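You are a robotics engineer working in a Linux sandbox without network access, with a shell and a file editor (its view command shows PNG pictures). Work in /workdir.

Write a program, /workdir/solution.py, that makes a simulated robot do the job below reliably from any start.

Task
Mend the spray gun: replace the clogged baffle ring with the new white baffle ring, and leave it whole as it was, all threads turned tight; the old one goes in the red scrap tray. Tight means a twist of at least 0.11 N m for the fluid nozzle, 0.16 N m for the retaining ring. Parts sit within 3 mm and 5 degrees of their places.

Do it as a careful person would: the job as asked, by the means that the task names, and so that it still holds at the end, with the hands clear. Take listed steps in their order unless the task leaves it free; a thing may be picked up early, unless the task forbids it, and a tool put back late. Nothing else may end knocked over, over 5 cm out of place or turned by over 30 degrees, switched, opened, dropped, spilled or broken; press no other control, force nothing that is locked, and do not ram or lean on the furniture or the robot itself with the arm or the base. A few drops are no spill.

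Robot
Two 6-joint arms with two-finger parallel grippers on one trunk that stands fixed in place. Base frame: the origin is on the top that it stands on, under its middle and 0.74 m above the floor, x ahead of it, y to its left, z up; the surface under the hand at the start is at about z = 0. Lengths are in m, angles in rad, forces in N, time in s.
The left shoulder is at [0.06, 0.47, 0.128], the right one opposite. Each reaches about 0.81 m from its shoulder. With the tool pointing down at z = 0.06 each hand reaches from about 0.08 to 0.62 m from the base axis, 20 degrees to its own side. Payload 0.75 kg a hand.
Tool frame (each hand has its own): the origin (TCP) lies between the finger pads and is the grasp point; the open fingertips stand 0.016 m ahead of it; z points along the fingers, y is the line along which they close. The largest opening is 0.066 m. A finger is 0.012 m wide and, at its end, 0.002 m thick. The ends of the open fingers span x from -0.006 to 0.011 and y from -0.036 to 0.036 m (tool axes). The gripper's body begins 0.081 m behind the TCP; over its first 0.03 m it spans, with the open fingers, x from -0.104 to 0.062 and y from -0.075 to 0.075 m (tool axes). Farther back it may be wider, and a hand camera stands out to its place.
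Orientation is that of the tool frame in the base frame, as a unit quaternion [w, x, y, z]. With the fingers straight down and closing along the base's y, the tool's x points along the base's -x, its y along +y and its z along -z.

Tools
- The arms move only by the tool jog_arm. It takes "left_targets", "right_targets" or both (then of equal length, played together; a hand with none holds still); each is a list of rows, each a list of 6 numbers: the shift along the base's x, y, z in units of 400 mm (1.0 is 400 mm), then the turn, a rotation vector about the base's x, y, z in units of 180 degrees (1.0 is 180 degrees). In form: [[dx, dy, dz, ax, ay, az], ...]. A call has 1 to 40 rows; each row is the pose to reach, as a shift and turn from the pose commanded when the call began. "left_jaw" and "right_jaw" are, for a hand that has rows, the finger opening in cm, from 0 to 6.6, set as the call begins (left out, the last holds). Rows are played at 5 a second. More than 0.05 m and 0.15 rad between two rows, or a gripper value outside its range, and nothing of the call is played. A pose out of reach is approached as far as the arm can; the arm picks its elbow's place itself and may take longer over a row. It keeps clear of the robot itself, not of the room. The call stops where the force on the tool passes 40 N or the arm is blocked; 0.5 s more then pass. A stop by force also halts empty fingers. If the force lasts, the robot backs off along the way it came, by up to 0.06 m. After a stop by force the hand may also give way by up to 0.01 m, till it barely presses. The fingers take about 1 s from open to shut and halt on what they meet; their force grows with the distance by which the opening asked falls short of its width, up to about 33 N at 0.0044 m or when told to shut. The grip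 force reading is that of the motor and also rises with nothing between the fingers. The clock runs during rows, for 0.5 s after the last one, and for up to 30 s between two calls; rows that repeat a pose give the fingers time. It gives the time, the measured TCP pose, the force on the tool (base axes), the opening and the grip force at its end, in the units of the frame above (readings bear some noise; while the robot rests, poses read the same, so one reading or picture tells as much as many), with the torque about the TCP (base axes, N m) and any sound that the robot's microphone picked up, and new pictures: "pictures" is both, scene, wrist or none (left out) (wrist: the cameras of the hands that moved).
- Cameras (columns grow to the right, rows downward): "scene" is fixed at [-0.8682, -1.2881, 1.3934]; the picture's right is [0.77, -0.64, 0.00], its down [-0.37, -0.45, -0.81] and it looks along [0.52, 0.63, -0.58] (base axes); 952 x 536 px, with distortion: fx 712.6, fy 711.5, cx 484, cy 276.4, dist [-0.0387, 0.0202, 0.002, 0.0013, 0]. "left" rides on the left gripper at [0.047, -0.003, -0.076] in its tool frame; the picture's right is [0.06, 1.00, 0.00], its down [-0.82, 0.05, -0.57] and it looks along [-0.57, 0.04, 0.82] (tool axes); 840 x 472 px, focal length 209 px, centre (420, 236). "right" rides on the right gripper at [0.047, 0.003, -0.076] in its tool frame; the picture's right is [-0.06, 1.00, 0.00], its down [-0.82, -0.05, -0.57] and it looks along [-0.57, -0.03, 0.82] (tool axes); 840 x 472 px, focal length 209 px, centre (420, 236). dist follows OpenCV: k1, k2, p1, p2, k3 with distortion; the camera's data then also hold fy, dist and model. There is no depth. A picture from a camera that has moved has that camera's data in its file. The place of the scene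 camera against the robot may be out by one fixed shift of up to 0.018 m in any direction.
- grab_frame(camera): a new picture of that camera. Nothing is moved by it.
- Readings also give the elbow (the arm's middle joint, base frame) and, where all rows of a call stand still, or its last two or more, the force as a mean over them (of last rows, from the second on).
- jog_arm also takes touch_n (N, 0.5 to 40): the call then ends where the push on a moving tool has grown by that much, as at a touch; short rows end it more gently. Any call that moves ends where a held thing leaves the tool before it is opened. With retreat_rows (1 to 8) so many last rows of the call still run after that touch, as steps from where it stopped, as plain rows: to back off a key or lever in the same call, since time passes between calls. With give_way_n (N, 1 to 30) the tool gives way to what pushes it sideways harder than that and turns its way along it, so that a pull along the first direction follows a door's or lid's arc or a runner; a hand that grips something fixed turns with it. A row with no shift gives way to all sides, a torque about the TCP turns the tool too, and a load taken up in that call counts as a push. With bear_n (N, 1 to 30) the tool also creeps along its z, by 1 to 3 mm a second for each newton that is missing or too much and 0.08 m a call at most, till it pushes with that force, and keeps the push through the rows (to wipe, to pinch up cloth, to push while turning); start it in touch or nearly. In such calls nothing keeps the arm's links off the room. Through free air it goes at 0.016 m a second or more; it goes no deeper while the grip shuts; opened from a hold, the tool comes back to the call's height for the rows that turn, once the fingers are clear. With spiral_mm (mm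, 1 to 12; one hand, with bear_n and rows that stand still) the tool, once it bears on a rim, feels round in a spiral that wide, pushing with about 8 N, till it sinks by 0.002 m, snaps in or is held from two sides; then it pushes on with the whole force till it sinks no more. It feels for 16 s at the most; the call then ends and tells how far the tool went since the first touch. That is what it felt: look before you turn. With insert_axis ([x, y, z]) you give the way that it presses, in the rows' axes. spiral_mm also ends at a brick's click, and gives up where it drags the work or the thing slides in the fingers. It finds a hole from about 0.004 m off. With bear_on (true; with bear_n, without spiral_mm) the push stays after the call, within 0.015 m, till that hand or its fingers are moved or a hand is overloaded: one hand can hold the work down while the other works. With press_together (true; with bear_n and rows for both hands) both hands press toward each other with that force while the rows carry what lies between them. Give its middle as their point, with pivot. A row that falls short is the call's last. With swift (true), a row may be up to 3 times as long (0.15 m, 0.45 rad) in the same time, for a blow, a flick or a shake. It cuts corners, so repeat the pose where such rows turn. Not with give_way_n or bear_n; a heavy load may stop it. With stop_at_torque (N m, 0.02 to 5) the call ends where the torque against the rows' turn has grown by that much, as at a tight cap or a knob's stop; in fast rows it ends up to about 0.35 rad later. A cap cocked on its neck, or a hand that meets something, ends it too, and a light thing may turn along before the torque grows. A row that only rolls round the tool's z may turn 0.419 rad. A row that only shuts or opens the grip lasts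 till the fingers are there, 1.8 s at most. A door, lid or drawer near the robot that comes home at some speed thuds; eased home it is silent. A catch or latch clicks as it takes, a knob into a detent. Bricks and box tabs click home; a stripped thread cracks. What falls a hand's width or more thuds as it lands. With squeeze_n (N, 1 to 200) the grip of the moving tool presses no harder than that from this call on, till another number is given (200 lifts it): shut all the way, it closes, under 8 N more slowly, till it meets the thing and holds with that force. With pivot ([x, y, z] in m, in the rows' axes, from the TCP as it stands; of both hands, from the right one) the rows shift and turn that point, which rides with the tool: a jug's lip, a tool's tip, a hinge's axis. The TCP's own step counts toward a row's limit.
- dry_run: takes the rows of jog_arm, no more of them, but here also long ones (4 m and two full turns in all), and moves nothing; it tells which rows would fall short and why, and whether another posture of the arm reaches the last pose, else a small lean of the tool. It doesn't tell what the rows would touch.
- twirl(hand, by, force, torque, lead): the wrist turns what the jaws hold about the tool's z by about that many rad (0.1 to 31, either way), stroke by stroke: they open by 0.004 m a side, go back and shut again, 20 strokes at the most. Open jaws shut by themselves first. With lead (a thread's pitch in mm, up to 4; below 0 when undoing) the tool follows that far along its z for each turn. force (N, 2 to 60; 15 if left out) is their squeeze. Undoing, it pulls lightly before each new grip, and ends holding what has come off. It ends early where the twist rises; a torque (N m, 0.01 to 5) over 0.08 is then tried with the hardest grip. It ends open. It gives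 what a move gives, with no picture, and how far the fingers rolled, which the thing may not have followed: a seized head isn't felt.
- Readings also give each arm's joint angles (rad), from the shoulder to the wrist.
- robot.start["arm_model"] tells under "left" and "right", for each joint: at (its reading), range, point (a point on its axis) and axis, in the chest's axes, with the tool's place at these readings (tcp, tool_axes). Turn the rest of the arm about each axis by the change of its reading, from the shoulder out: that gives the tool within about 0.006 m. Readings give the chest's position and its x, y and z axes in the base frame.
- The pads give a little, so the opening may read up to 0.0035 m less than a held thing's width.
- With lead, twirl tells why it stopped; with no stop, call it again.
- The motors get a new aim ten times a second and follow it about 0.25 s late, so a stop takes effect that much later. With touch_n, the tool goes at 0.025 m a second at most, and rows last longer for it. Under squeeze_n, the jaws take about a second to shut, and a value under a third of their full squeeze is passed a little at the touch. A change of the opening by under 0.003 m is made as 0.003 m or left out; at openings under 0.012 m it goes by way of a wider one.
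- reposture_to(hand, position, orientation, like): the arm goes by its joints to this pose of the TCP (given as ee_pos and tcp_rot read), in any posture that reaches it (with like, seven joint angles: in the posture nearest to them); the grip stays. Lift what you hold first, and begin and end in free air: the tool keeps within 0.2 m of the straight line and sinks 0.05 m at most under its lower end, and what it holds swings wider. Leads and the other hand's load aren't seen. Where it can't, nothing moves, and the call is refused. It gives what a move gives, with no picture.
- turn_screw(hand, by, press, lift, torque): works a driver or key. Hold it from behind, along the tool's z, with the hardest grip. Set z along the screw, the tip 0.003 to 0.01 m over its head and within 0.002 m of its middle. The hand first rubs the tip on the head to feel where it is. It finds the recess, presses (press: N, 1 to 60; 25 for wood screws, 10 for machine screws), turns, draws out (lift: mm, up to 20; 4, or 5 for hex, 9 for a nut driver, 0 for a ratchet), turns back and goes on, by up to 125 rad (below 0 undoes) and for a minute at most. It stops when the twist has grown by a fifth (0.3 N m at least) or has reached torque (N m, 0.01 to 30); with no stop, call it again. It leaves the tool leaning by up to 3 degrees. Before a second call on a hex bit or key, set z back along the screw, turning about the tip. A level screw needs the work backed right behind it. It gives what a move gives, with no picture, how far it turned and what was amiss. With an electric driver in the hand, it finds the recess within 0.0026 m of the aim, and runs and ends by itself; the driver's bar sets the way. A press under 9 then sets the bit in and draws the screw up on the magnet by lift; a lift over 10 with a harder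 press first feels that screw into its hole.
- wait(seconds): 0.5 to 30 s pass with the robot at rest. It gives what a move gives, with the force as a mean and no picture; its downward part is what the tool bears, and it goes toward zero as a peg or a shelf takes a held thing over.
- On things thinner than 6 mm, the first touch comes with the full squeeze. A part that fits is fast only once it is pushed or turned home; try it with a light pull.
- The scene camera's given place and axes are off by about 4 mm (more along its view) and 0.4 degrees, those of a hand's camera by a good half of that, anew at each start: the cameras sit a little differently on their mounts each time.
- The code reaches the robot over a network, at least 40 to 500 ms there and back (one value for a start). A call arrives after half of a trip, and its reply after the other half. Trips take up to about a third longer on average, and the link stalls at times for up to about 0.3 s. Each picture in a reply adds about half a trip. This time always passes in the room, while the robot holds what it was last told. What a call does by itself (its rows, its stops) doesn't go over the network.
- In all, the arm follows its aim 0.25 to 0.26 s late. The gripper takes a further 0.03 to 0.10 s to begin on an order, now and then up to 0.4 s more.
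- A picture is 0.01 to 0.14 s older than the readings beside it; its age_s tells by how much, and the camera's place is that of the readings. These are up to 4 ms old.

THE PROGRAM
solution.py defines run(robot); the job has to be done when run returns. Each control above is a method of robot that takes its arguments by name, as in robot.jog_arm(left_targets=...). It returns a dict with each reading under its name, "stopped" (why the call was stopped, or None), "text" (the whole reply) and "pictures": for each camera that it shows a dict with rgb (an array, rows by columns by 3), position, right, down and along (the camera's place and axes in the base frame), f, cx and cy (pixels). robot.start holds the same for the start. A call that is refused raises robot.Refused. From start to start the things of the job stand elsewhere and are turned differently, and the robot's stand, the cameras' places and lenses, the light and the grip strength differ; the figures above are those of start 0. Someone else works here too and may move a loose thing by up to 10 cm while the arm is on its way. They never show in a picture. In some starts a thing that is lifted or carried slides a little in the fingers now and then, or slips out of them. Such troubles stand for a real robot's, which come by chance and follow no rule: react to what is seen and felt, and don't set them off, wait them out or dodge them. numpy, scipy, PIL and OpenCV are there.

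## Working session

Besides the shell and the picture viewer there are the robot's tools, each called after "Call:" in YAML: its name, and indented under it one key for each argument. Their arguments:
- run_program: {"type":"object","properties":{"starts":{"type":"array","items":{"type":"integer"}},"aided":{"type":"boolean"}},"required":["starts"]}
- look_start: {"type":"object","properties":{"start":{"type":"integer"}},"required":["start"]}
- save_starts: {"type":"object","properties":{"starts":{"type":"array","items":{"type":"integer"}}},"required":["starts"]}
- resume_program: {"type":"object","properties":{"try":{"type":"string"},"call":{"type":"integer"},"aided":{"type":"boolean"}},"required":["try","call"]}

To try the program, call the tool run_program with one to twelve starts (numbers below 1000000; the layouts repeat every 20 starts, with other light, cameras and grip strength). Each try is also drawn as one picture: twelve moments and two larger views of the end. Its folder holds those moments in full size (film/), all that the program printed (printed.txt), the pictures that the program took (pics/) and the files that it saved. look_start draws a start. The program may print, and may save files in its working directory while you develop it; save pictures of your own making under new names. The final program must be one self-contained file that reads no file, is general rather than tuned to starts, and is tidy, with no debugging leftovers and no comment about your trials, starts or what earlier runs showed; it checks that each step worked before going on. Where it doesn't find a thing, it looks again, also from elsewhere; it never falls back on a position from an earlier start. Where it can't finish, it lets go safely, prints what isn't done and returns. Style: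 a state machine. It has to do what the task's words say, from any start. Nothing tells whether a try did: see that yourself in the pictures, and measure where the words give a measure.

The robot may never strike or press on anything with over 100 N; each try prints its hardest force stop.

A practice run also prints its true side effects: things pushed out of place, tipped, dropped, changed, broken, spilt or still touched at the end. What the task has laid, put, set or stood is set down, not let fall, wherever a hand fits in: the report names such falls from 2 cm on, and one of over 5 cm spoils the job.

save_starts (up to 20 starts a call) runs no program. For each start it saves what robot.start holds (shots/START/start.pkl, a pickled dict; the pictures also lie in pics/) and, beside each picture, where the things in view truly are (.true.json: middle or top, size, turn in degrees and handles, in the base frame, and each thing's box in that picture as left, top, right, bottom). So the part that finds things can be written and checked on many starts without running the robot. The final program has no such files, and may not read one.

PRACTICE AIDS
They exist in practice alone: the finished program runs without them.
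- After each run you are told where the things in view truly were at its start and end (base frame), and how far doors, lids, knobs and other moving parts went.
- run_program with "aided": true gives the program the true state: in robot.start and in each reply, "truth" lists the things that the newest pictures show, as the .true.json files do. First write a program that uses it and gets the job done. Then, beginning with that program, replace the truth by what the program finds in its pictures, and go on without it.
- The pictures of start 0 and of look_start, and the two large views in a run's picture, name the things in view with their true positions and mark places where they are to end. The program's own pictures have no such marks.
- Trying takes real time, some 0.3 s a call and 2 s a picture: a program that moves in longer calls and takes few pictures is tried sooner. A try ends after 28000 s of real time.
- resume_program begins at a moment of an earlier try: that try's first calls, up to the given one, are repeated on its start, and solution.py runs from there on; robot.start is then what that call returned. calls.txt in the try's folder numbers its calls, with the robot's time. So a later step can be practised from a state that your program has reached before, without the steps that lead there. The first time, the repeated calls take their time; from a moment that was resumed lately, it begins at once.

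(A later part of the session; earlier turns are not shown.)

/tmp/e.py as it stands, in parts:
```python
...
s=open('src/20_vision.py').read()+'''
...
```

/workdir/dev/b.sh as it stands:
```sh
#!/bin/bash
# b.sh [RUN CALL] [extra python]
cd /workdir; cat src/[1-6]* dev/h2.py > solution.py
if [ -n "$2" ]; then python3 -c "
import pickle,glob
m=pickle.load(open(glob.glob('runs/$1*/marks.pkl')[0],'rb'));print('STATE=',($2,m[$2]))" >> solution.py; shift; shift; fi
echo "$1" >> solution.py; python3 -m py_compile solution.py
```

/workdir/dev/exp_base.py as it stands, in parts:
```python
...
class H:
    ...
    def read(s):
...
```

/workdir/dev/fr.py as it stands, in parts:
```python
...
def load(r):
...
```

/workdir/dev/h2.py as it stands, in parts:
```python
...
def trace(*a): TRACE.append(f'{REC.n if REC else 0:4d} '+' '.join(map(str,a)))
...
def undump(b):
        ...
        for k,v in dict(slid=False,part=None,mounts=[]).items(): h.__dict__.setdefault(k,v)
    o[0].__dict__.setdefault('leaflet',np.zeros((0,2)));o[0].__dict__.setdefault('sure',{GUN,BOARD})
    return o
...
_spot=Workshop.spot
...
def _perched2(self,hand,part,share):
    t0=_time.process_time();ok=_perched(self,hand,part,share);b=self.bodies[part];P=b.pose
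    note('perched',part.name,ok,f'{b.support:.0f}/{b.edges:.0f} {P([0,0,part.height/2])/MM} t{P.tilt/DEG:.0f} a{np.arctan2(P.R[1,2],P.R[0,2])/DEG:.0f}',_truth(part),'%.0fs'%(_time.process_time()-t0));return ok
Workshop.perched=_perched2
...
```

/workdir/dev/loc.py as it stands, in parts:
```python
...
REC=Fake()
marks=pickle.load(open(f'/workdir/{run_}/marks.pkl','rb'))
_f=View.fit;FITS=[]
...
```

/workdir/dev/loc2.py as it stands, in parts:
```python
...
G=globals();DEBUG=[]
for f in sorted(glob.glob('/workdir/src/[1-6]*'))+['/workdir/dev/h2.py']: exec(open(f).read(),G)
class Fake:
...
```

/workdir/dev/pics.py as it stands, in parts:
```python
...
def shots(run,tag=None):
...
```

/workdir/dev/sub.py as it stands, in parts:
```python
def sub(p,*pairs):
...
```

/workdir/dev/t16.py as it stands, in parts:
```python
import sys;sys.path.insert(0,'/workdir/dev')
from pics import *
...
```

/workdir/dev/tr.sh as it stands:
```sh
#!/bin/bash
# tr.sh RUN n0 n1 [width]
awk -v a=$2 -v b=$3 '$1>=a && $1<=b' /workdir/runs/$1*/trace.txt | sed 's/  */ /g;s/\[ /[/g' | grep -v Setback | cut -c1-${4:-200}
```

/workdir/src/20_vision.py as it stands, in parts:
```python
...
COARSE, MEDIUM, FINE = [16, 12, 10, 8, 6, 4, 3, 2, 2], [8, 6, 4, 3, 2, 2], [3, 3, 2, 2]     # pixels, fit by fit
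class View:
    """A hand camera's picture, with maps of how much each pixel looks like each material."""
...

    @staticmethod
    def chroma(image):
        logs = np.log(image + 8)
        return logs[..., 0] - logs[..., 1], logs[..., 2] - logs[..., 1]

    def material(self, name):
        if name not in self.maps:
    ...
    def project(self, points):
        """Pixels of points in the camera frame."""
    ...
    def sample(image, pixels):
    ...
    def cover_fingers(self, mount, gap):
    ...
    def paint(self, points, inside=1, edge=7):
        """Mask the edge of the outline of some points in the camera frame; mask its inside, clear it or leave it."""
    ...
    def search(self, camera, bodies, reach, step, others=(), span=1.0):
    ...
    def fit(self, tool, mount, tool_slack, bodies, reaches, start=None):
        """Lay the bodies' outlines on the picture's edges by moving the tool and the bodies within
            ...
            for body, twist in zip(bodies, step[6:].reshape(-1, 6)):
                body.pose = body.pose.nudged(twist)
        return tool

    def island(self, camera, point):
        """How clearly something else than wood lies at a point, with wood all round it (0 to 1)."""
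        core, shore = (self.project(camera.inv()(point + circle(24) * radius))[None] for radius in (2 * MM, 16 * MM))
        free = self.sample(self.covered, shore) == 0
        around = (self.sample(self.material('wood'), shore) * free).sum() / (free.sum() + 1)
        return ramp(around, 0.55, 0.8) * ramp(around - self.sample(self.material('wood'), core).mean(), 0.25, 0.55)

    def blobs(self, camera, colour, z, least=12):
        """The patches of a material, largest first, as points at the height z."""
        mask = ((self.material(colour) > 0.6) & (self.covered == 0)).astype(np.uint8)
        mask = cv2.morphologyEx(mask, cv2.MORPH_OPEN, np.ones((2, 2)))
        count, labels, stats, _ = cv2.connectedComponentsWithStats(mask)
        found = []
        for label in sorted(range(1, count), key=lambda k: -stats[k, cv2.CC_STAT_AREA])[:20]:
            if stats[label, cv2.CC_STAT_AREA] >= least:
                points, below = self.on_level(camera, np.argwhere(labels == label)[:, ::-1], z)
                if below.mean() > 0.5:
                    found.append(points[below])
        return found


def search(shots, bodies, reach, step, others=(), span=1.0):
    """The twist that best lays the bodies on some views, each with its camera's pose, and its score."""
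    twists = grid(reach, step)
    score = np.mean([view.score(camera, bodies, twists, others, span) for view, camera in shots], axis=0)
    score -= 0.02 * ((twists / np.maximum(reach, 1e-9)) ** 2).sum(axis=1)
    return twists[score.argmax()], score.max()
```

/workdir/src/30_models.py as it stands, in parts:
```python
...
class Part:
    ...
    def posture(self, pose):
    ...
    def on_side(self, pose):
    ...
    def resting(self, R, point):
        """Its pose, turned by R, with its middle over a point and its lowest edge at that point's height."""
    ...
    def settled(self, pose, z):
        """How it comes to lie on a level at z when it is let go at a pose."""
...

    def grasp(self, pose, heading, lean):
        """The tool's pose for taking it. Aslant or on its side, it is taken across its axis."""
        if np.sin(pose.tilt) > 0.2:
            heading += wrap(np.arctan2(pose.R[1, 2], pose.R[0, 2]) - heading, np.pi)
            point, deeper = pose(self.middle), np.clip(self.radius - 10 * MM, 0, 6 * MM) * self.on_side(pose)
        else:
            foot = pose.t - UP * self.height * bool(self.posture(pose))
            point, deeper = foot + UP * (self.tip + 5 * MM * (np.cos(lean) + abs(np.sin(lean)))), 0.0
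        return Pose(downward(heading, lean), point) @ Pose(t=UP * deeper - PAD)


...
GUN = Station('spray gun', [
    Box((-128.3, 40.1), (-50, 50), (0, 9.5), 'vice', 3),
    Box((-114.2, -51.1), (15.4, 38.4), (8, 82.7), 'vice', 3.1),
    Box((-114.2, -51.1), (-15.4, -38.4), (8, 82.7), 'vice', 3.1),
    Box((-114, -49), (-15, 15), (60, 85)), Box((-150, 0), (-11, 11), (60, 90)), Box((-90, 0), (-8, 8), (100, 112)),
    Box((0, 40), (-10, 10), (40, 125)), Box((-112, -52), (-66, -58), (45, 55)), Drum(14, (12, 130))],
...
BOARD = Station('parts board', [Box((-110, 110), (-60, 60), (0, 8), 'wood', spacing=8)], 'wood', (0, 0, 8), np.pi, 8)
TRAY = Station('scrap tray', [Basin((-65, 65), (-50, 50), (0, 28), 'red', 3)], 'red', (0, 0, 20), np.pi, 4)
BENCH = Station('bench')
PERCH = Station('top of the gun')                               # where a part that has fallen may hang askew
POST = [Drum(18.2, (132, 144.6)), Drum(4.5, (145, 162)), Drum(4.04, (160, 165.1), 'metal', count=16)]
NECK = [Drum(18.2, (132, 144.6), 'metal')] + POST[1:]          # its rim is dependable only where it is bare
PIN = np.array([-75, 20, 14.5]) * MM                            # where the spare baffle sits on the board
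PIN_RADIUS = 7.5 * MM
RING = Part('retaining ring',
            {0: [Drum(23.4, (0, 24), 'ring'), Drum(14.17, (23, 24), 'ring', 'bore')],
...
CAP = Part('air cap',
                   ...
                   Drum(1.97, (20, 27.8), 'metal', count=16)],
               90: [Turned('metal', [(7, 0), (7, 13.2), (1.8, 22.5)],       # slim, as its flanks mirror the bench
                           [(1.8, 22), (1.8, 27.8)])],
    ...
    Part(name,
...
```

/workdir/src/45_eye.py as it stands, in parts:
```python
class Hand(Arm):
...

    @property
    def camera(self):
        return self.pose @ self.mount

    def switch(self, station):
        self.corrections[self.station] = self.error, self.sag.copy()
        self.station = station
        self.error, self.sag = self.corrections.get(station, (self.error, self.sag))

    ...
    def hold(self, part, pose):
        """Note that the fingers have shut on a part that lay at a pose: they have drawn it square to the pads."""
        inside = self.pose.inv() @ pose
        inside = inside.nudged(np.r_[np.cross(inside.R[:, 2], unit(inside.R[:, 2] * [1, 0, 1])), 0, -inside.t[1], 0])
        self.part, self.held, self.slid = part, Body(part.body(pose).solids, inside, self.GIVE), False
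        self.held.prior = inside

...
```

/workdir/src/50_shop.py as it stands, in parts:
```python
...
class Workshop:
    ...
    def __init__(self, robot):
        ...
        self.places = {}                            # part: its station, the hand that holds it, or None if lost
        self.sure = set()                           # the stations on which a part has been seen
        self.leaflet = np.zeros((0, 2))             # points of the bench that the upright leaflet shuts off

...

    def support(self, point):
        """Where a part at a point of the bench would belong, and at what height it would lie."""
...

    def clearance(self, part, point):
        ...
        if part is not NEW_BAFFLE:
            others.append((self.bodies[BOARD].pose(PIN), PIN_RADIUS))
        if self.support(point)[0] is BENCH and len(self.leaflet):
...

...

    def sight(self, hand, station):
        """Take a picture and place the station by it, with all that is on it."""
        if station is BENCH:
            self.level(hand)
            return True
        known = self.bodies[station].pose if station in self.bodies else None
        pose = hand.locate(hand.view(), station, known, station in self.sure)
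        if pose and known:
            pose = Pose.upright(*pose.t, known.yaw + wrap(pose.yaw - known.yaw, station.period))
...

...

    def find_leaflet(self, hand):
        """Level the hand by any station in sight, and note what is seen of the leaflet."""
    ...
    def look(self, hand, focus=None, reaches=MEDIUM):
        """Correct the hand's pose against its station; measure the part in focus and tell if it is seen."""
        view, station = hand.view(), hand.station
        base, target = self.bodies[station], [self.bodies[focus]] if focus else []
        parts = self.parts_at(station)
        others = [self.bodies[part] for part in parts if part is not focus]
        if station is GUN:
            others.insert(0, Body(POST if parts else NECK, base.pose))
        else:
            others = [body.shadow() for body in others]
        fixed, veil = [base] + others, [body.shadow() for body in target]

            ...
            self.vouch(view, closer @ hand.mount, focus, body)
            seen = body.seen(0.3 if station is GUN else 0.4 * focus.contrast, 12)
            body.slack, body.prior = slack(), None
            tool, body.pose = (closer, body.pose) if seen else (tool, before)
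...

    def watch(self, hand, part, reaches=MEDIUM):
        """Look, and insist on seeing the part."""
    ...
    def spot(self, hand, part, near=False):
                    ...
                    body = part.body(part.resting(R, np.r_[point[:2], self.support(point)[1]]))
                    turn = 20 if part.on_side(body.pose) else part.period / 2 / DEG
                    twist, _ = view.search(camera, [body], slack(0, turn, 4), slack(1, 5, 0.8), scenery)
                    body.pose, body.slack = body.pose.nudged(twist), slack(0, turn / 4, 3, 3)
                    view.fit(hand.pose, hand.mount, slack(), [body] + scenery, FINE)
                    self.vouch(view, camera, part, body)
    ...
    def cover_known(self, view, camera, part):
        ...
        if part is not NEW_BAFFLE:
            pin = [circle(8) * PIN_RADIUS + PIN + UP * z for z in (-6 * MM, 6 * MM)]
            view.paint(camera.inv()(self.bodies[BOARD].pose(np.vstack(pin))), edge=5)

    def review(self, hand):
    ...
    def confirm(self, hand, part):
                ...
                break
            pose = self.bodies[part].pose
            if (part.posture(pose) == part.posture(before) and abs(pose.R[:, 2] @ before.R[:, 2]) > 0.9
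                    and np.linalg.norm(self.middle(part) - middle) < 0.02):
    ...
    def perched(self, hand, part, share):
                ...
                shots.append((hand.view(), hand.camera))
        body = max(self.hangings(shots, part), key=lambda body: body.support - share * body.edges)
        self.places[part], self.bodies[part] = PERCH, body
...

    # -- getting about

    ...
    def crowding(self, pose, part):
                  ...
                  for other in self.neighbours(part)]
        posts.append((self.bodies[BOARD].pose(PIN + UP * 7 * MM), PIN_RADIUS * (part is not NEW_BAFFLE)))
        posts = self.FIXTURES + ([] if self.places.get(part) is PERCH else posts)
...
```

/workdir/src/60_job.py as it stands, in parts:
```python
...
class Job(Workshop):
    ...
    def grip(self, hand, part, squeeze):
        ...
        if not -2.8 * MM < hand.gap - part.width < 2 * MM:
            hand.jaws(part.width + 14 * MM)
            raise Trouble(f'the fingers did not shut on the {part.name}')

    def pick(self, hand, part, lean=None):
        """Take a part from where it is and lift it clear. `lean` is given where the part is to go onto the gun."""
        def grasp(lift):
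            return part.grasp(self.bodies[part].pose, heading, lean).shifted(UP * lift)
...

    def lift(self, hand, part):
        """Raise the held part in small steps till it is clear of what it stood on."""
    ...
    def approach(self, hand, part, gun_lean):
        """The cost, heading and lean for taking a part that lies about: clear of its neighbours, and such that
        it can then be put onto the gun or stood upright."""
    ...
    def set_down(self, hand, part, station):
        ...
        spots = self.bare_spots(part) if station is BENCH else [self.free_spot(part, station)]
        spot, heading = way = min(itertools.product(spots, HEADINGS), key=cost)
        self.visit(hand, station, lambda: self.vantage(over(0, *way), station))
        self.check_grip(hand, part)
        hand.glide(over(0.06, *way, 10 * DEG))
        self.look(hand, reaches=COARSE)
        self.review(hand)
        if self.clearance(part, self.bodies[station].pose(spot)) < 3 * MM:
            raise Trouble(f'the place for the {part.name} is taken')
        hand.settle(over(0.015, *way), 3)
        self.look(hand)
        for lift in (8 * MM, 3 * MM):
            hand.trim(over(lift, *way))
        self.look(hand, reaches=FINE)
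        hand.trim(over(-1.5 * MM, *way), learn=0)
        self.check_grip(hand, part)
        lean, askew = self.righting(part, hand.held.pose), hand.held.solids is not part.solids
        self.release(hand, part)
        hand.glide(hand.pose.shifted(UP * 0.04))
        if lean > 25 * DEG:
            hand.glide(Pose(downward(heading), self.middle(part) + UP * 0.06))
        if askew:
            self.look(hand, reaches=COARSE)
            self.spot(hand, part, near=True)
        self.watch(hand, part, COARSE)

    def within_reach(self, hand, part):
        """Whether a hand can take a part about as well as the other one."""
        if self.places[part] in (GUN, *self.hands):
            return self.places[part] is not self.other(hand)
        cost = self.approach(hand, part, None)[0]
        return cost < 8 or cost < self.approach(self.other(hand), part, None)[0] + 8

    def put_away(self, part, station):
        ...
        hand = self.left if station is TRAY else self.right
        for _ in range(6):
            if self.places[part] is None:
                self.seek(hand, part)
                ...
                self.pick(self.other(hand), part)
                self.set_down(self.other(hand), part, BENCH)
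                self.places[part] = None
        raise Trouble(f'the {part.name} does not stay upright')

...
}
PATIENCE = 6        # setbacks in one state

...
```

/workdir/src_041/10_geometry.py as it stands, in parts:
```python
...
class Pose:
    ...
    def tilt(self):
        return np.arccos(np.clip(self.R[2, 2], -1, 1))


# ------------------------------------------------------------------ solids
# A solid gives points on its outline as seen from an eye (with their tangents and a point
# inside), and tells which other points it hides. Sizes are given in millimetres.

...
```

```bash
cd /workdir && cp -r src src_046 && cat > /tmp/e1.py <<'EOF'
import sys;sys.path.insert(0,'/workdir/dev')
from sub import sub
sub('src/20_vision.py',
(('    def island(self, camera, point):','    def blobs('),'''    def island(self, camera, core, shore):
        """How clearly something stands out at some points, while nothing does at others (0 to 1)."""
        core, shore = (self.sample(self.material('odd'), self.project(camera.inv()(points))[None]).mean()
                       for points in (core, shore))
        return ramp(core, 0.25, 0.55) * ramp(-shore, -0.22, -0.1)

'''))
sub('src/30_models.py',
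(("               90: [Turned('metal', [(7, 0)","               119:"),'''               90: [Turned('metal', [(9.3, 0), (9.3, 13.2), (1.8, 22.5)], [(1.8, 22), (1.8, 27.8)])],
'''),
('''    def grasp(self, pose, heading, lean):
        """The tool's pose for taking it. Aslant or on its side, it is taken across its axis."""
        if np.sin(pose.tilt) > 0.2:
            heading += wrap(np.arctan2(pose.R[1, 2], pose.R[0, 2]) - heading, np.pi)
''','''    def grasp(self, pose, heading, lean, skew=0.0):
        """The tool's pose for taking it. Aslant or on its side, it is taken across its axis, but for a skew."""
        if np.sin(pose.tilt) > 0.2:
            heading += wrap(np.arctan2(pose.R[1, 2], pose.R[0, 2]) + skew - heading, np.pi)
'''),
('''    def grasp(self, pose,''','''    @staticmethod
    def squared(inside):
        """Its pose in the tool frame, once the pads have drawn it square."""
        return inside.nudged(np.r_[np.cross(inside.R[:, 2], unit(inside.R[:, 2] * [1, 0, 1])), 0, -inside.t[1], 0])

    def grasp(self, pose,'''))
sub('src/45_eye.py',
('''        """Note that the fingers have shut on a part that lay at a pose: they have drawn it square to the pads."""
        inside = self.pose.inv() @ pose
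        inside = inside.nudged(np.r_[np.cross(inside.R[:, 2], unit(inside.R[:, 2] * [1, 0, 1])), 0, -inside.t[1], 0])
''','''        """Note that the fingers have shut on a part that lay at a pose."""
        inside = part.squared(self.pose.inv() @ pose)
'''))
sub('src/50_shop.py',
('''        self.sure = set()   ''','''        self.leads = collections.defaultdict(list)  # part: where it was lost, and has seemed to be since
        self.sure = set()   '''),
(('    def sight(self, hand, station):','    def find_leaflet('),'''    def shift(self, station, pose):
        """Note a station's new pose. What is on it goes along."""
        for part in self.parts_at(station):
            self.bodies[part].pose = pose @ self.bodies[station].pose.inv() @ self.bodies[part].pose
        self.bodies[station] = Body(station.solids, pose)

    def sight(self, hand, station):
        """Take a picture and place the station by it."""
        if station is BENCH:
            self.level(hand, hand.view())
            return True
        known = self.bodies[station].pose if station in self.bodies else None
        pose = hand.locate(hand.view(), station, known, station in self.sure)
        if pose:
            yaw = known.yaw + wrap(pose.yaw - known.yaw, station.period) if known else pose.yaw
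            self.shift(station, Pose.upright(*pose.t, yaw))
        return pose is not None

    def level(self, hand, view):
        """Over the bare bench, what is in sight of the stations tells the hand's tilt and height."""
        bodies = {station: Body(station.solids, self.bodies[station].pose, slack(0, 4, 12))
                  for station in (GUN, BOARD, TRAY)}
        tool = view.fit(hand.pose, hand.mount, slack(1, 0, 0, 3), list(bodies.values()), COARSE)
        if sum(body.support for body in bodies.values()) > 30:
            hand.error = hand.bearing = tool.twist_from(hand.read)
            for station, body in bodies.items():
                if body.seen(0.6, 20):
                    self.shift(station, body.pose)

'''),
('''        view, station = hand.view(), hand.station
''','''        view, station = hand.view(), hand.station
        if station is BENCH and reaches is COARSE:
            self.level(hand, view)
'''),
('''            seen = body.seen(0.3 if station is GUN else 0.4 * focus.contrast, 12)
''','''            seen = (body.seen(0.3 if station is GUN else 0.4 * focus.contrast, 12)
                    and (focus is NEW_BAFFLE or np.linalg.norm(self.middle(focus) - self.pin()) > 9 * MM))
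'''),
('''    def support(self, point):''','''    def pin(self):
        return self.bodies[BOARD].pose(PIN)

    def support(self, point):'''),
('''            others.append((self.bodies[BOARD].pose(PIN), PIN_RADIUS))''','''            others.append((self.pin(), PIN_RADIUS))'''),
('''        posts.append((self.bodies[BOARD].pose(PIN + UP * 7 * MM), PIN_RADIUS''','''        posts.append((self.pin() + UP * 7 * MM, PIN_RADIUS'''),
('''            pin = [circle(8) * PIN_RADIUS + PIN + UP * z for z in (-6 * MM, 6 * MM)]
            view.paint(camera.inv()(self.bodies[BOARD].pose(np.vstack(pin))), edge=5)
''','''            pin = [self.pin() + circle(8) * PIN_RADIUS + UP * z for z in (-6 * MM, 6 * MM)]
            view.paint(camera.inv()(np.vstack(pin)), edge=5)
'''),
(('''        body.pose = body.pose.nudged(twist)

    @staticmethod
    def vouch''','    def watch('),'''        body.pose = body.pose.nudged(twist)
        if not fine and len(self.variants(part, body.pose)) > 1:
            body.pose = self.vary(view, camera, part, body.pose, others, 0.5 if self.places[part] is GUN else 4)
            if body.prior:
                body.prior = Pose(body.pose.R, body.prior.t)

    def variants(self, part, pose):
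        """A part's pose, and others that look much like it: turned about its axis, or leaning on an edge."""
        if part.on_side(pose):
            return [pose]
        poses = [pose] + [pose @ Pose.upright(0, 0, 0, yaw) for yaw in np.arange(30, part.period / DEG - 20, 30) * DEG]
        point = pose(part.middle)
        z = self.support(point)[1]
        if point[2] < 0.05 and any(self.support(point + out)[1] > z for out in circle(12) * (part.radius + 4 * MM)):
            flat = part.settled(pose, z)
            poses += [flat] + [part.resting(rot(axis * 16 * DEG) @ flat.R, np.r_[point[:2], z]) for axis in circle(8)]
        return poses

    def vary(self, view, camera, part, pose, others, reach):
        """The variant of a part's pose that fits a picture best, within a reach in millimetres."""
        options = []
        for variant in self.variants(part, pose):
            twist, score = view.search(camera, [part.body(variant)], slack(0, 15 * bool(part.period), reach),
                                       slack(1, 3, 0.5), others)
            options.append((score - 0.04 * (variant is not pose), variant.nudged(twist)))
        return max(options, key=lambda option: option[0])[1]

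    @staticmethod
    def vouch(view, camera, part, body):
        """The shiny nozzle mirrors the bench, which makes its edges faint: there its grey cone counts too."""
        if part is NOZZLE and body.pose.t[2] < 0.05:
            weight, radius = (8, 20 * MM) if part.on_side(body.pose) else (20, 10 * MM)
            cone, around = body.pose(UP * 21 * MM) + circle(24) * 2 * MM, body.pose(UP * 13 * MM) + circle(24) * radius
            body.support += weight * (view.island(camera, cone, around) - 0.4)

'''),
('''                    turn = 20 if part.on_side(body.pose) else part.period / 2 / DEG
                    twist, _ = view.search(camera, [body], slack(0, turn, 4), slack(1, 5, 0.8), scenery)
                    body.pose, body.slack = body.pose.nudged(twist), slack(0, turn / 4, 3, 3)
''','''                    turn = 20 * bool(part.period or part.on_side(body.pose))
                    twist, _ = view.search(camera, [body], slack(0, turn, 4), slack(1, 5, 0.8), scenery)
                    body.pose = self.vary(view, camera, part, body.pose.nudged(twist), scenery, 2)
                    body.slack = slack(0, turn / 4, 3, 3)
'''),
(('''            pose = self.bodies[part].pose
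            if (part.posture(pose) == part.posture(before)''','''                return True
        return False

    def on_head'''),'''            agreement = self.bodies[part].pose.R[:, 2] @ before.R[:, 2]
            symmetric = part.on_side(before) and 180 * DEG in part.postures
            if max(agreement, -agreement * symmetric) > 0.75 and np.linalg.norm(self.middle(part) - middle) < 0.02:
'''),
(('''        body = max(self.hangings(shots, part)''','''    # -- getting about'''),'''        head = self.head(part)

        def merit(bodies):
            total = 0.0
            for view, camera in shots:
                view.fit(camera, Pose(), slack(), fitted := [Body(b.solids, b.pose, b.slack) for b in bodies], FINE)
                total += sum(body.support - share * body.edges for body in fitted)
            return total

        gain, body = max(((merit([body] + head), body) for body in self.hangings(shots, part, head)),
                         key=lambda option: option[0])
        self.places[part], self.bodies[part] = PERCH, body
        return len(shots) > 1 and gain > merit(head) + 6

    def hangings(self, shots, part, head):
        """The likeliest ways in which some views show a part on the gun's head."""
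        def at(pose):
            return Body(part.solids if pose.tilt < 25 * DEG else part.figure, pose, slack(1, 1, 0.4, 0.4))

        centre, guesses = self.on_gun((part.home + part.clear) / 2 + 3 * MM).t + part.middle, []
        reach = slack(xy=18, z=(part.clear - part.home) / 2 / MM + 6)
        for tilt in np.array([8, 20, 34, 50, 68, 90, 115, 140, 165]) * DEG:
            for axis in circle(int(4 + 14 * np.sin(tilt))):
                R = rot(axis * tilt) @ rot(UP * self.bodies[part].pose.yaw)
                pose = Pose(R, centre - R @ part.middle)
                twist, score = search(shots, [at(pose)], reach, slack(xy=3, z=3), span=3)
                guesses.append((score, pose.nudged(twist)))
        for _, pose in sorted(guesses, key=lambda guess: -guess[0])[:10]:
            for reach, step in [(slack(8, 8, 2, 2), slack(8, 8, 1, 2)), (slack(3, 3, 1, 1), slack(3, 3, 0.5, 1))] * 2:
                pose = pose.nudged(search(shots, [at(pose)], reach, step, head, span=step[5] / MM)[0])
            yield at(pose)

    def searches(self, hand, part, origin):
        """Look for a part ever farther from where it was lost, then with the other hand. Tell each time if it shows."""
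        def take_bearings(seeker):
            self.rise(seeker)
            seeker.jaws(0.066)
            self.visit_gun(seeker, part)

        def scan(seeker, least, most):
            for point in sorted(points, key=lambda point: np.linalg.norm(point - origin)):
                if least <= np.linalg.norm(point - origin) < most and self.hover(seeker, point, 0.0):
                    yield self.spot(seeker, part) and self.confirm(seeker, part)

        points = [origin + step[3:] for step in grid(slack(xy=800), slack(xy=100))]
        points = [point for point in points if 0.06 < point[0] < 0.42 and abs(point[1]) < 0.55]
        over_head = np.linalg.norm(origin - self.on_gun(part.clear + 0.02).t) < 0.08
        if over_head or hand.station is None:
            take_bearings(hand)
        yield over_head and self.on_head(hand, part)
        yield from scan(hand, 0, 0.15)
        take_bearings(hand)
        yield self.perched(hand, part, 0.55)
        yield from scan(hand, 0.15, 1)
        take_bearings(self.other(hand))
        yield from scan(self.other(hand), 0, 1)
        take_bearings(hand)
        yield self.perched(hand, part, 0.35)

    def seek(self, hand, part):
        """Find a lost part. A place where it has twice seemed to be, but could not be taken, is passed over."""
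        leads, last = self.leads[part], self.bodies[part].pose
        leads[:] = leads or [last.t]
        for shows in self.searches(hand, part, leads[0]):
            if shows and sum(np.linalg.norm(self.middle(part) - lead) < 0.025 for lead in leads[1:]) < 2:
                leads.append(self.middle(part))
                return
            self.note(part, None, last)
        del leads[1:]
        raise Trouble(f'the {part.name} is nowhere to be seen')

'''),
('''        parts = self.parts_at(station)
        others = [self.bodies[part] for part in parts if part is not focus]
        if station is GUN:
            others.insert(0, Body(POST if parts else NECK, base.pose))
        else:
            others = [body.shadow() for body in others]
''','''        if station is GUN:
            others = self.head(focus)
        else:
            others = [self.bodies[part].shadow() for part in self.parts_at(station) if part is not focus]
'''),
('''    def pin(self):''','''    def head(self, but):
        """The bodies that make up the gun's head, but for one part."""
        parts = self.parts_at(GUN)
        return [Body(POST if parts else NECK, self.on_gun(0))] + [self.bodies[part] for part in parts if part is not but]

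    def pin(self):'''),
('''                self.level(hand)
                return True
        return False

    def ease''','''                self.level(hand, hand.view())
                return True
        return False

    def lean_over(self, hand, pose, lean):
        """Go to `pose(lean)`. Leaning forward changes the arm's error much, so take bearings on the way."""
        for between in np.arange(10 * DEG, lean - 2 * DEG, 12 * DEG):
            hand.glide(pose(between))
            self.look(hand, reaches=COARSE)
        hand.glide(pose(lean))

    def ease'''))
sub('src/60_job.py',
(('''        def grasp(lift):''','''    def lift('''),'''        def grasp(lift, most=np.pi):
            return part.grasp(self.bodies[part].pose, heading, min(lean, most), skew).shifted(UP * lift)

        place, skew = self.places[part], 0.0
        if place is hand:
            return
        if place is GUN:
            heading, lean = self.visit_gun(hand, part)
        else:
            cost, heading, lean, skew = self.approach(hand, part, lean)
            if cost == np.inf:
                self.places[part] = None
                raise Trouble(f'there is no way to take the {part.name}')
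            self.visit(hand, GUN if place is PERCH else place, lambda: self.vantage(grasp(0), place))
        hand.jaws(min(0.066, part.width + (24 if skew else 16) * MM))
        if hand.station is not GUN:
            self.lean_over(hand, lambda most: grasp(0.06, most), lean)
        self.watch(hand, part, COARSE)
        if place is BENCH and self.crowding(grasp(0), part) > self.CRAMPED + 1:
            raise Trouble(f'the {part.name} does not lie as it seemed to')
        for lift in (22 * MM, 10 * MM, 0):
            hand.settle(grasp(lift), 2.5 if lift else 1.2)
            self.watch(hand, part)
        hand.settle(grasp(0))
        self.grip(hand, part, self.CARRY_N)
        hand.hold(part, self.bodies[part].pose)
        self.places[part] = hand
        self.lift(hand, part)
        self.check_grip(hand, part)
        self.leads.pop(part, None)

'''),
('''            hand.jaws(part.width + 14 * MM)
            raise Trouble(f'the fingers did not shut''','''            hand.jaws(part.width + 14 * MM)
            if self.places[part] is not GUN:
                self.places[part] = None
            raise Trouble(f'the fingers did not shut'''),
(('''        """The cost, heading and lean for taking''','''    @staticmethod
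    def righting'''),'''        """The cost, heading, lean and skew for taking a part that lies about: clear of its neighbours, and such
        that it can then be put onto the gun or stood upright."""
        pose, place = self.bodies[part].pose, self.places[part]

        def cost(*way):
            tool = part.grasp(pose, *way)
            inside, crowding = part.squared(tool.inv() @ pose), self.crowding(tool, part)
            if place is BENCH and crowding > self.CRAMPED or hand.reach(self.vantage(tool, place)) is None:
                return np.inf
            total = crowding + self.ease(hand, tool) + 0.2 * abs(wrap(tool.yaw - 0.7)) + 30 * abs(way[2])
            if gun_lean is None:
                lacking = self.righting(part, inside, -np.pi, np.pi) - self.righting(part, inside)
                total += 8 * abs(lacking) + abs(way[1] + 0.2)
            elif part.period:
                total += self.placing(hand, part, inside)[0]
            return total

        leans = np.array([-37, -25, -12, 0, 15, 30, 45]) * DEG if gun_lean is None else [gun_lean]
        if np.sin(pose.tilt) > 0.2:
            ways = itertools.product(pose.azimuth + np.array([0, np.pi]), leans, np.arange(-30, 31, 15) * DEG)
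        else:
            ways = itertools.product(HEADINGS, leans, [0.0])
        return min((cost(*way), *way) for way in ways)

'''),
(('''        hand.glide(over(0.06, *way, 10 * DEG))''','''    def within_reach'''),'''        hand.glide(over(0.06, *way, 10 * DEG))
        self.look(hand, reaches=COARSE)
        self.review(hand)
        if self.clearance(part, self.bodies[station].pose(spot)) < 3 * MM:
            raise Trouble(f'the place for the {part.name} is taken')
        lean, askew = self.righting(part, hand.held.pose), hand.held.solids is not part.solids
        if lean > 12 * DEG:
            self.lean_over(hand, lambda most: over(0.04, *way, most), lean)
            self.look(hand, reaches=COARSE)
        hand.settle(over(0.015, *way), 3)
        self.look(hand)
        for lift in (8 * MM, 3 * MM):
            hand.trim(over(lift, *way))
        self.look(hand, reaches=FINE)
        hand.trim(over(-1.5 * MM, *way), learn=0)
        for _ in range(4 * askew):
            before = hand.pose
            hand.trim(before.shifted(UP * -3 * MM), learn=0)
            if hand.pose.t[2] > before.t[2] - MM:
                break
        self.check_grip(hand, part)
        self.release(hand, part)
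        hand.glide(hand.pose.shifted(UP * 0.04))
        if askew or station is BENCH:       # how it has come to lie is to be seen afresh
            self.places[part] = None
        else:
            self.watch(hand, part, COARSE)

'''),
('''        spot, heading = way = min(''','''        spot, _ = way = min('''),
('''                self.set_down(self.other(hand), part, BENCH)
                self.places[part] = None
''','''                self.set_down(self.other(hand), part, BENCH)
'''),
('''        for _ in range(6):
            if self.places[part] is None:''','''        for _ in range(7):
            if self.places[part] is None:'''),
('PATIENCE = 6 ','PATIENCE = 8 '))
sub('src/10_geometry.py',
('''    @property
    def tilt(self):''','''    @property
    def azimuth(self):
        """The way in which its z axis leans."""
        return np.arctan2(self.R[1, 2], self.R[0, 2])

    @property
    def tilt(self):'''))
sub('src/30_models.py',('np.arctan2(pose.R[1, 2], pose.R[0, 2]) + skew','pose.azimuth + skew'))
sub('dev/h2.py',("    o[0].__dict__.setdefault('leaflet'","    o[0].__dict__.setdefault('leads',collections.defaultdict(list));o[0].__dict__.setdefault('leaflet'"),
("""note('perched',part.name,ok,f'{b.support:.0f}/{b.edges:.0f} ""","""note('perched',part.name,ok,f'"""))
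EOF
python3 /tmp/e1.py && awk 'length>120{print FILENAME": "FNR}' src/* ; dev/b.sh && echo ok
```

```text
src/50_shop.py: 48
ok
```

```bash
cd /workdir && cat > /tmp/e2.py <<'EOF'
import sys;sys.path.insert(0,'/workdir/dev')
from sub import sub
sub('src/30_models.py',
('''        if np.sin(pose.tilt) > 0.2:
''','''        if pose.aslant:
'''),
('''            foot = pose.t - UP * self.height * bool(self.posture(pose))
            point, deeper = foot + UP * (self.tip + 5 * MM * (np.cos(lean) + abs(np.sin(lean)))), 0.0
''','''            above = self.tip + 5 * MM * (np.cos(lean) + abs(np.sin(lean)))
            point, deeper = pose(UP * (self.height - above if self.posture(pose) else above)), 0.0
'''))
sub('src/10_geometry.py',('''        return np.arccos(np.clip(self.R[2, 2], -1, 1))
''','''        return np.arccos(np.clip(self.R[2, 2], -1, 1))

    @property
    def aslant(self):
        return np.sin(self.tilt) > 0.3
'''))
sub('src/60_job.py',('if np.sin(pose.tilt) > 0.2:','if pose.aslant:'))
sub('src/50_shop.py',('''        return [Body(POST if parts else NECK, self.on_gun(0))] + [self.bodies[part] for part in parts if part is not but]
''','''        stem = Body(POST if parts else NECK, self.bodies[GUN].pose)
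        return [stem] + [self.bodies[part] for part in parts if part is not but]
'''))
EOF
python3 /tmp/e2.py; grep -n "perched" runs/04[3-6]*/trace.txt | cut -c1-170; dev/tr.sh 045 0 9999 150 | grep -B6 perched | head -20; dev/tr.sh 046_start2019 385 400 150
```

```text
runs/044_start1021/trace.txt:7: 262 perched fluid nozzle False 43/80 [228.6  -8.5 168.6] t73 a-29  true [231. -13.] z152 y12 t46 5s
runs/045_start1021/trace.txt:8: 265 perched fluid nozzle False 38/48 [229.9 -13.9 172.7] t38 a-34  true [231. -13.] z152 y12 t46 6s
runs/045_start1021/trace.txt:40: 413 perched fluid nozzle True 84/104 [230.5 -14.  169.7] t38 a-34  true [231. -13.] z152 y12 t46 8s
runs/046_start2000/trace.txt:249: 789 perched retaining ring False 0/61 [257.3 -77.2 177.3] t115 a-45  true [ 231. -259.] z8 y85 t180 12s
runs/046_start2010/trace.txt:142: 425 perched fluid nozzle True 61/100 [ 235.7 -145.1  161.3] t34 a-90  true [ 143. -181.] z-2 y-15 t90 7s
runs/046_start2010/trace.txt:159: 467 perched fluid nozzle False 33/52 [ 242.6 -147.7  159.3] t55 a11  true [ 143. -181.] z-2 y-15 t90 7s
runs/046_start2010/trace.txt:269: 763 perched white baffle ring True 37/43 [ 239.1 -144.7  151.7] t34 a106  true [ 233. -205.] z-1 y-91 t15 8s
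runs/046_start2010/trace.txt:286: 806 perched white baffle ring False 49/78 [ 243.4 -148.9  145.7] t140 a120  true [ 233. -205.] z-1 y-91 t15 9s
runs/046_start2019/trace.txt:141: 398 perched white baffle ring True 58/76 [246.5 -81.4 145.7] t165 a-39  true [ 292. -134.] z0 y107 t180 8s
runs/046_start2019/trace.txt:158: 444 perched white baffle ring True 62/71 [246.9 -81.5 148.7] t165 a-47  true [ 292. -134.] z0 y107 t180 9s
runs/046_start2019/trace.txt:175: 487 perched white baffle ring True 52/72 [246.2 -77.1 148.9] t28 a-140  true [ 292. -134.] z0 y107 t180 9s
runs/046_start2019/trace.txt:192: 524 perched white baffle ring True 61/74 [246.4 -81.  145.7] t165 a13  true [ 292. -134.] z0 y107 t180 8s
runs/046_start2019/trace.txt:209: 566 perched white baffle ring True 60/78 [247.3 -81.4 143.7] t165 a167  true [ 292. -134.] z0 y107 t180 8s
runs/046_start2019/trace.txt:226: 608 perched white baffle ring True 55/80 [246.9 -79.8 147.7] t165 a13  true [ 292. -134.] z0 y107 t180 9s
 254 r sight spray gun True [222.4 -7.9] -71 err[-0.1 -0.1 0. 0. 0. -0.4] rel[-1.6 1.2 205.3] h15 
 255 r look16 True rel[-1.5 -0.3 205.3] h15 GUN66/95 OLD43/51 NOZ27/60 | nozzle[0. -0. 155.7] true [231. -13.] z152 y12 t46
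 256 r look16 True rel[-1.5 -0.2 205.3] h15 GUN68/95 OLD42/50 NOZ25/59 | nozzle[-0. -0.2 161.3] true [231. -13.] z152 y12 t46
 258 r look16 rel[-0.9 -0.6 206.4] h15 GUN65/95 OLD43/50 NOZ27/59
 261 r look16 rel[45.4 29.8 227.5] h15 GUN69/97 OLD38/54 NOZ22/62
 264 r look16 rel[-46.5 -24.2 227.9] h15 GUN53/78 OLD37/40 NOZ25/41
 265 perched fluid nozzle False 38/48 [229.9 -13.9 172.7] t38 a-34 true [231. -13.] z152 y12 t46 6s
--
 394 l spot fluid nozzle False [220.9 -9. 225.9] t0 a-101 true [231. -13.] z152 y12 t46 rel[221.1 390.1 103.2] h-0 NOZ9/45
 399 l spot fluid nozzle False [220.9 -9. 225.9] t0 a-101 true [231. -13.] z152 y12 t46 rel[320.4 391.3 99.3] h0 NOZ0/35
 404 r sight spray gun True [222. -8.] -71 err[-0.2 -0.2 0. 0. 0. -0.8] rel[-1.3 0.8 209.4] h16 
 406 r look16 rel[-0.8 -0.6 209.8] h15 GUN66/96 NEC2/16 OLD70/102
 409 r look16 rel[45.2 30.8 233. ] h15 GUN77/103 NEC7/16 OLD66/103
 412 r look16 rel[-44.5 -22.2 235.5] h16 GUN58/83 NEC4/16 OLD61/82
 413 perched fluid nozzle True 84/104 [230.5 -14. 169.7] t38 a-34 true [231. -13.] z152 y12 t46 8s
 386 r sight spray gun True [248. -81.4] -69 err[-1. 2.7 -0. 0. 0. -1.3] rel[1.8 7.5 198.1] h15 
 387 r look16 True rel[3.3 7.4 197.4] h15 GUN59/74 NEC11/16 NEW34/102 | ring[-0.2 -0.2 141.9] y-11.8 true [292. -134.] z0 y107 t180
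 388 r look16 False rel[3.4 7.3 198.1] h15 GUN58/74 NEC13/16 NEW22/103 | ring[0. 0. 155.] y-5.1 true [292. -134.] z0 y107 t180
 389 r look16 False rel[2.7 7.7 198. ] h15 GUN59/74 NEW19/115 | ring[0. 0. 165.] y-5.1 true [292. -134.] z0 y107 t180
 391 r look16 rel[1.9 8.1 198.4] h15 GUN59/74 NEW19/115
 394 r look16 rel[-37.3 41.2 219.7] h16 GUN54/59 NEW17/113
 397 r look16 rel[48. 32.7 217.8] h15 GUN73/86 NEW15/114
 398 perched white baffle ring True 58/76 [246.5 -81.4 145.7] t165 a-39 true [292. -134.] z0 y107 t180 8s
```

```bash
cd /workdir && cat > dev/t10.py <<'EOF'
# t10.py : offline perched test (uses the pictures of the looks)
import sys;sys.path.insert(0,'/workdir/dev')
from pics import *
import time,re
from multiprocessing import Pool
G=globals()
for f in sorted(glob.glob('/workdir/src/[1-6]*'))+['/workdir/dev/h2.py']: exec(open(f).read(),G)
class Fake:
    n=0;truth={};pic={}
REC=Fake()
def work(run_):
  out=[];A=[(d,p) for d,p in shots(run_) if 'fit' in d];marks=pickle.load(open(f'/workdir/{run_}/marks.pkl','rb'))
  for l in open(f'/workdir/{run_}/trace.txt'):
    if ' perched ' not in l: continue
    n=int(l.split()[0]);part=next(p for p in (RING,CAP,NOZZLE,OLD_BAFFLE,NEW_BAFFLE) if p.name in l)
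    S=[(d,p) for d,p in A if d['n'] in (n-1,n-4,n-7) and d['tag']=='look16']
    job,_=undump(marks[max(k for k in marks if k<=S[0][0]['n'])]);sh=[]
    for d,p in S:
        v=View(p);M=Pose(*d['fit'][2:]);v.cover_fingers(M,d['gap']);sh.append((v,Pose(*d['fit'][:2])@M))
        for nm,R,t in d['bodies']:
            k=eval(nm)
            if k is not part: job.bodies[k].pose=Pose(R,t)
    job.places[part]=None;head=job.head(part);H=list(job.hangings(sh,part,head));res=[]
    def merit(bodies,share):
        total=0
        for view,camera in sh:
            view.fit(camera,Pose(),slack(),F:=[Body(b.solids,b.pose,b.slack) for b in bodies],FINE);total+=sum(b.support-share*b.edges for b in F)
        return total
    for share in (.35,.45,.55):
        g,b=max(((merit([b]+head,share),b) for b in H),key=lambda o:o[0]);res.append(f'{g-merit(head,share):.0f} t{b.pose.tilt/DEG:.0f} z{b.pose.t[2]/MM:.0f}')
    out.append(f"{run_[5:]} {n} {part.name} {len(sh)} {res} {l[l.index('true'):].strip()}")
  return out
for o in Pool(2).map(work,['runs/'+r for r in sys.argv[1:]]): print('\n'.join(o))
EOF
time python3 dev/t10.py 045_start1021 046_start2010 046_start2019
```

```text
045_start1021 265 fluid nozzle 3 ['59 t40 z162', '62 t40 z162', '66 t40 z162'] true [231. -13.] z152 y12 t46 6s
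045_start1021 413 fluid nozzle 3 ['53 t34 z159', '57 t34 z159', '61 t34 z161'] true [231. -13.] z152 y12 t46 8s
046_start2010 425 fluid nozzle 3 ['-40 t44 z148', '-37 t44 z148', '-35 t44 z148'] true [ 143. -181.] z-2 y-15 t90 7s
046_start2010 467 fluid nozzle 3 ['-18 t90 z177', '-27 t90 z177', '-33 t54 z149'] true [ 143. -181.] z-2 y-15 t90 7s
046_start2010 763 white baffle ring 3 ['30 t34 z145', '19 t34 z148', '8 t34 z148'] true [ 233. -205.] z-1 y-91 t15 8s
046_start2010 806 white baffle ring 3 ['24 t143 z152', '11 t143 z152', '-1 t50 z149'] true [ 233. -205.] z-1 y-91 t15 9s
046_start2019 398 white baffle ring 3 ['46 t140 z155', '36 t140 z155', '25 t140 z155'] true [ 292. -134.] z0 y107 t180 8s
046_start2019 444 white baffle ring 3 ['53 t165 z152', '41 t165 z152', '29 t165 z152'] true [ 292. -134.] z0 y107 t180 9s
046_start2019 487 white baffle ring 3 ['29 t34 z145', '17 t165 z153', '6 t165 z153'] true [ 292. -134.] z0 y107 t180 9s
046_start2019 524 white baffle ring 3 ['45 t158 z156', '36 t158 z156', '26 t158 z156'] true [ 292. -134.] z0 y107 t180 8s
046_start2019 566 white baffle ring 3 ['39 t165 z150', '29 t32 z142', '21 t32 z142'] true [ 292. -134.] z0 y107 t180 8s
046_start2019 608 white baffle ring 3 ['35 t165 z150', '23 t165 z150', '11 t165 z150'] true [ 292. -134.] z0 y107 t180 9s
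real	1m6.948s
user	1m40.574s
sys	0m3.542s
```

```bash
cd /workdir && python3 - <<'EOF'
import sys;sys.path.insert(0,'/workdir/dev')
from sub import sub
sub('src/50_shop.py',('gain > merit(head) + 6','gain > merit(head) + 30 * share'),('self.perched(hand, part, 0.55)','self.perched(hand, part, 0.7)'))
EOF
cat > dev/t17.py <<'EOF'
# t17.py : the real spot(near) on recorded views of the nozzle
import sys;sys.path.insert(0,'/workdir/dev')
from pics import *
from multiprocessing import Pool
G=globals()
for f in sorted(glob.glob('/workdir/src/[1-6]*'))+['/workdir/dev/h2.py']: exec(open(f).read(),G)
class Fake:
    n=0;truth={};pic={}
    def grab_frame(s,camera): return {'pictures':{camera:s.p}}
REC=Fake()
N=pickle.load(open('/workdir/v/noz.pkl','rb'))
def work(r):
    ns={x['n']:x for x in N if x['run']==r};marks=pickle.load(open(f'/workdir/{r}/marks.pkl','rb'));out=[]
    for d,p in shots(r):
        if d['n'] in ns:
            x=ns[d['n']];job,_=undump(marks[max(k for k in marks if k<=d['n'])]);job.bodies[BENCH]=Body([],Pose())
            h=getattr(job,list(d['pictures'])[0]);h.robot=REC;h.take(d);REC.p=p;REC.pic={}
            h.error=h.bearing=Pose(*d['fit'][:2]).twist_from(h.read);h.mount=Pose(*d['fit'][2:]);h.held=None;h.station=BENCH
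            for nm,R,t in d['bodies']:
                k=eval(nm);job.bodies[k].pose=Pose(R,t)
            job.note(NOZZLE,None,Pose(t=x['c']));job.level(h,h.view());ok=_spot(job,h,NOZZLE,True);P=job.bodies[NOZZLE].pose
            out.append((r[5:],d['n'],x['T'],round(NOZZLE.posture(P)/DEG) if ok else -1,np.linalg.norm((job.middle(NOZZLE)-x['c'])[:2])/MM,x['dist']/MM,d['tag']))
    return out
R=sum(Pool(2).map(work,sorted({x['run'] for x in N})),[])
for T in (0,90,119): print(T,[sum(x[2]==T and x[3]==k and (k<0 or x[4]<20) for x in R) for k in (0,90,119,-1)],'far',sum(x[2]==T and x[3]>=0 and x[4]>=20 for x in R))
print([(x[0][:3],x[1],x[2],x[3],round(x[4]),round(x[5])) for x in R if x[3]<0 or x[4]>=20 or (x[2]==0)!=(x[3]==0)])
EOF
time python3 dev/t17.py
```

```text
0 [np.int64(41), 0, 0, 3] far 0
90 [0, np.int64(19), np.int64(5), 3] far 0
119 [np.int64(1), np.int64(2), np.int64(47), 5] far 0
[('037', 290, 0, -1, 0, 98), ('037', 363, 119, -1, 0, 97), ('037', 397, 119, -1, 0, 95), ('037', 420, 119, 0, 5, 101), ('037', 740, 119, -1, 0, 127), ('037', 770, 119, -1, 0, 132), ('038', 264, 0, -1, 0, 128), ('038', 447, 0, -1, 0, 102), ('039', 414, 119, -1, 0, 103), ('046', 307, 90, -1, 0, 141), ('046', 605, 90, -1, 0, 135), ('046', 606, 90, -1, 0, 135)]
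real	1m51.162s
user	2m46.051s
sys	0m2.704s
```

```bash
cd /workdir && for r in 2010 2000 2016 2002 2019; do echo $r $(grep ' == ' runs/046_start$r/trace.txt | awk '{printf "%s:%s%s ",$1,$3,$5}'); done; dev/b.sh 046_start2016 283 'TROUBLES=5;STOP="unscrew the nozzle"'
```

```text
2010 0:findthings 26:unscrewring 71:takethe 110:takethe 140:takethe 181:unscrewnozzle 225:takethe 253:unscrewnozzle 253:takethe 453:unscrewnozzle 453:takethe 642:scrapold 674:scrapold 719:fitnew 748:fitnew 791:fitnew 827:fitnew 854:fitnew 881:fitnew 908:fitnew
2000 0:findthings 26:unscrewring 73:takethe 118:takethe 158:unscrewnozzle 220:takethe 245:unscrewnozzle 245:takethe 287:scrapold 333:fitnew 380:alignnew 381:fitnozzle 435:tightennozzle 637:fitcap 669:fitcap 736:fitring 770:fitcap 770:fitring 833:fitcap 833:fitring 847:fitcap 847:fitring 859:fitcap 859:fitring 872:fitcap 872:fitring 884:fitcap 884:fitring
2016 0:findthings 28:unscrewring 75:takethe 106:unscrewring 106:takethe 184:unscrewring 184:takethe 235:takethe 264:takethe 283:takethe 287:takethe 291:takethe 295:takethe 299:takethe
2002 0:findthings 26:unscrewring 82:takethe 124:takethe 153:takethe 167:unscrewnozzle 235:takethe 269:scrapold 306:fitnew 365:alignnew 366:fitnozzle 390:fitnozzle 455:tightennozzle 658:fitcap 730:fitring 766:fitcap 766:fitring 849:aligncap 850:tightenring 1055:checkcap 1063:loosenring 1076:aligncap 1134:fitring 1134:aligncap 1154:tightenring 1204:checkcap 1207:checktray 1214:clearhands
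2019 0:findthings 26:unscrewring 107:takethe 159:takethe 188:takethe 232:unscrewnozzle 271:takethe 310:scrapold 351:fitnew 383:fitnew 429:fitnew 472:fitnew 509:fitnew 551:fitnew 593:fitnew
```

Call:
resume_program:
  try: "runs/046_start2016"
  call: 283
  aided: true

```text
start 2016: the program ran to its end; ended at 1346 s after 282 calls; force stops 0; side effects: none; picture: runs/047_start2016/film.png
truly, at the start (base frame, m): spray gun vice middle [0.307, -0.001, 0.083], turned -106.0 degrees; white baffle ring middle [0.355, -0.195, 0.019], turned -106.0 degrees; brass air cap middle [0.298, -0.056, 0.173], turned -106.0 degrees; fluid nozzle middle [0.298, -0.056, 0.167], turned -106.0 degrees; retaining ring middle [0.298, -0.056, 0.149], turned -106.0 degrees; red scrap tray inside top [0.299, 0.284, 0.004], turned -95.0 degrees; gun parts board middle [0.314, -0.262, 0.011], turned -106.0 degrees; red scrap tray middle [0.299, 0.284, 0.014], turned -95.0 degrees; spray gun leaflet middle [0.539, -0.115, 0.133], turned -93.0 degrees
truly, at the end (base frame, m): spray gun vice middle [0.307, -0.001, 0.083], turned -106.0 degrees; white baffle ring middle [0.356, -0.197, 0.019], turned -108.0 degrees; brass air cap middle [0.393, -0.036, 0.015], turned 13.0 degrees; fluid nozzle middle [0.299, -0.056, 0.167], turned -106.0 degrees; retaining ring middle [0.289, -0.339, 0.02], turned -7.0 degrees; clogged baffle ring middle [0.299, -0.056, 0.15], turned -106.0 degrees; red scrap tray inside top [0.299, 0.284, 0.004], turned -95.0 degrees; spray gun leaflet middle [0.539, -0.115, 0.133], turned -93.0 degrees; gun parts board middle [0.315, -0.262, 0.011], turned -107.0 degrees; red scrap tray middle [0.299, 0.284, 0.014], turned -95.0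 degrees
truly, parts that move: first print browser page turns from -55 (shut) to 55 (open) degrees: -44 at the start, -44 to -44 on the way, -44 at the end
 283 TROUBLE take off the cap : there is no way to take the air cap
 306 TROUBLE take off the cap : there is no way to take the air cap
 330 TROUBLE take off the cap : there is no way to take the air cap
 518 TROUBLE take off the cap : the air cap is nowhere to be seen
 541 TROUBLE take off the cap : there is no way to take the air cap
 565 TROUBLE take off the cap : there is no way to take the air cap
END take off the cap 565 cpu 292
```

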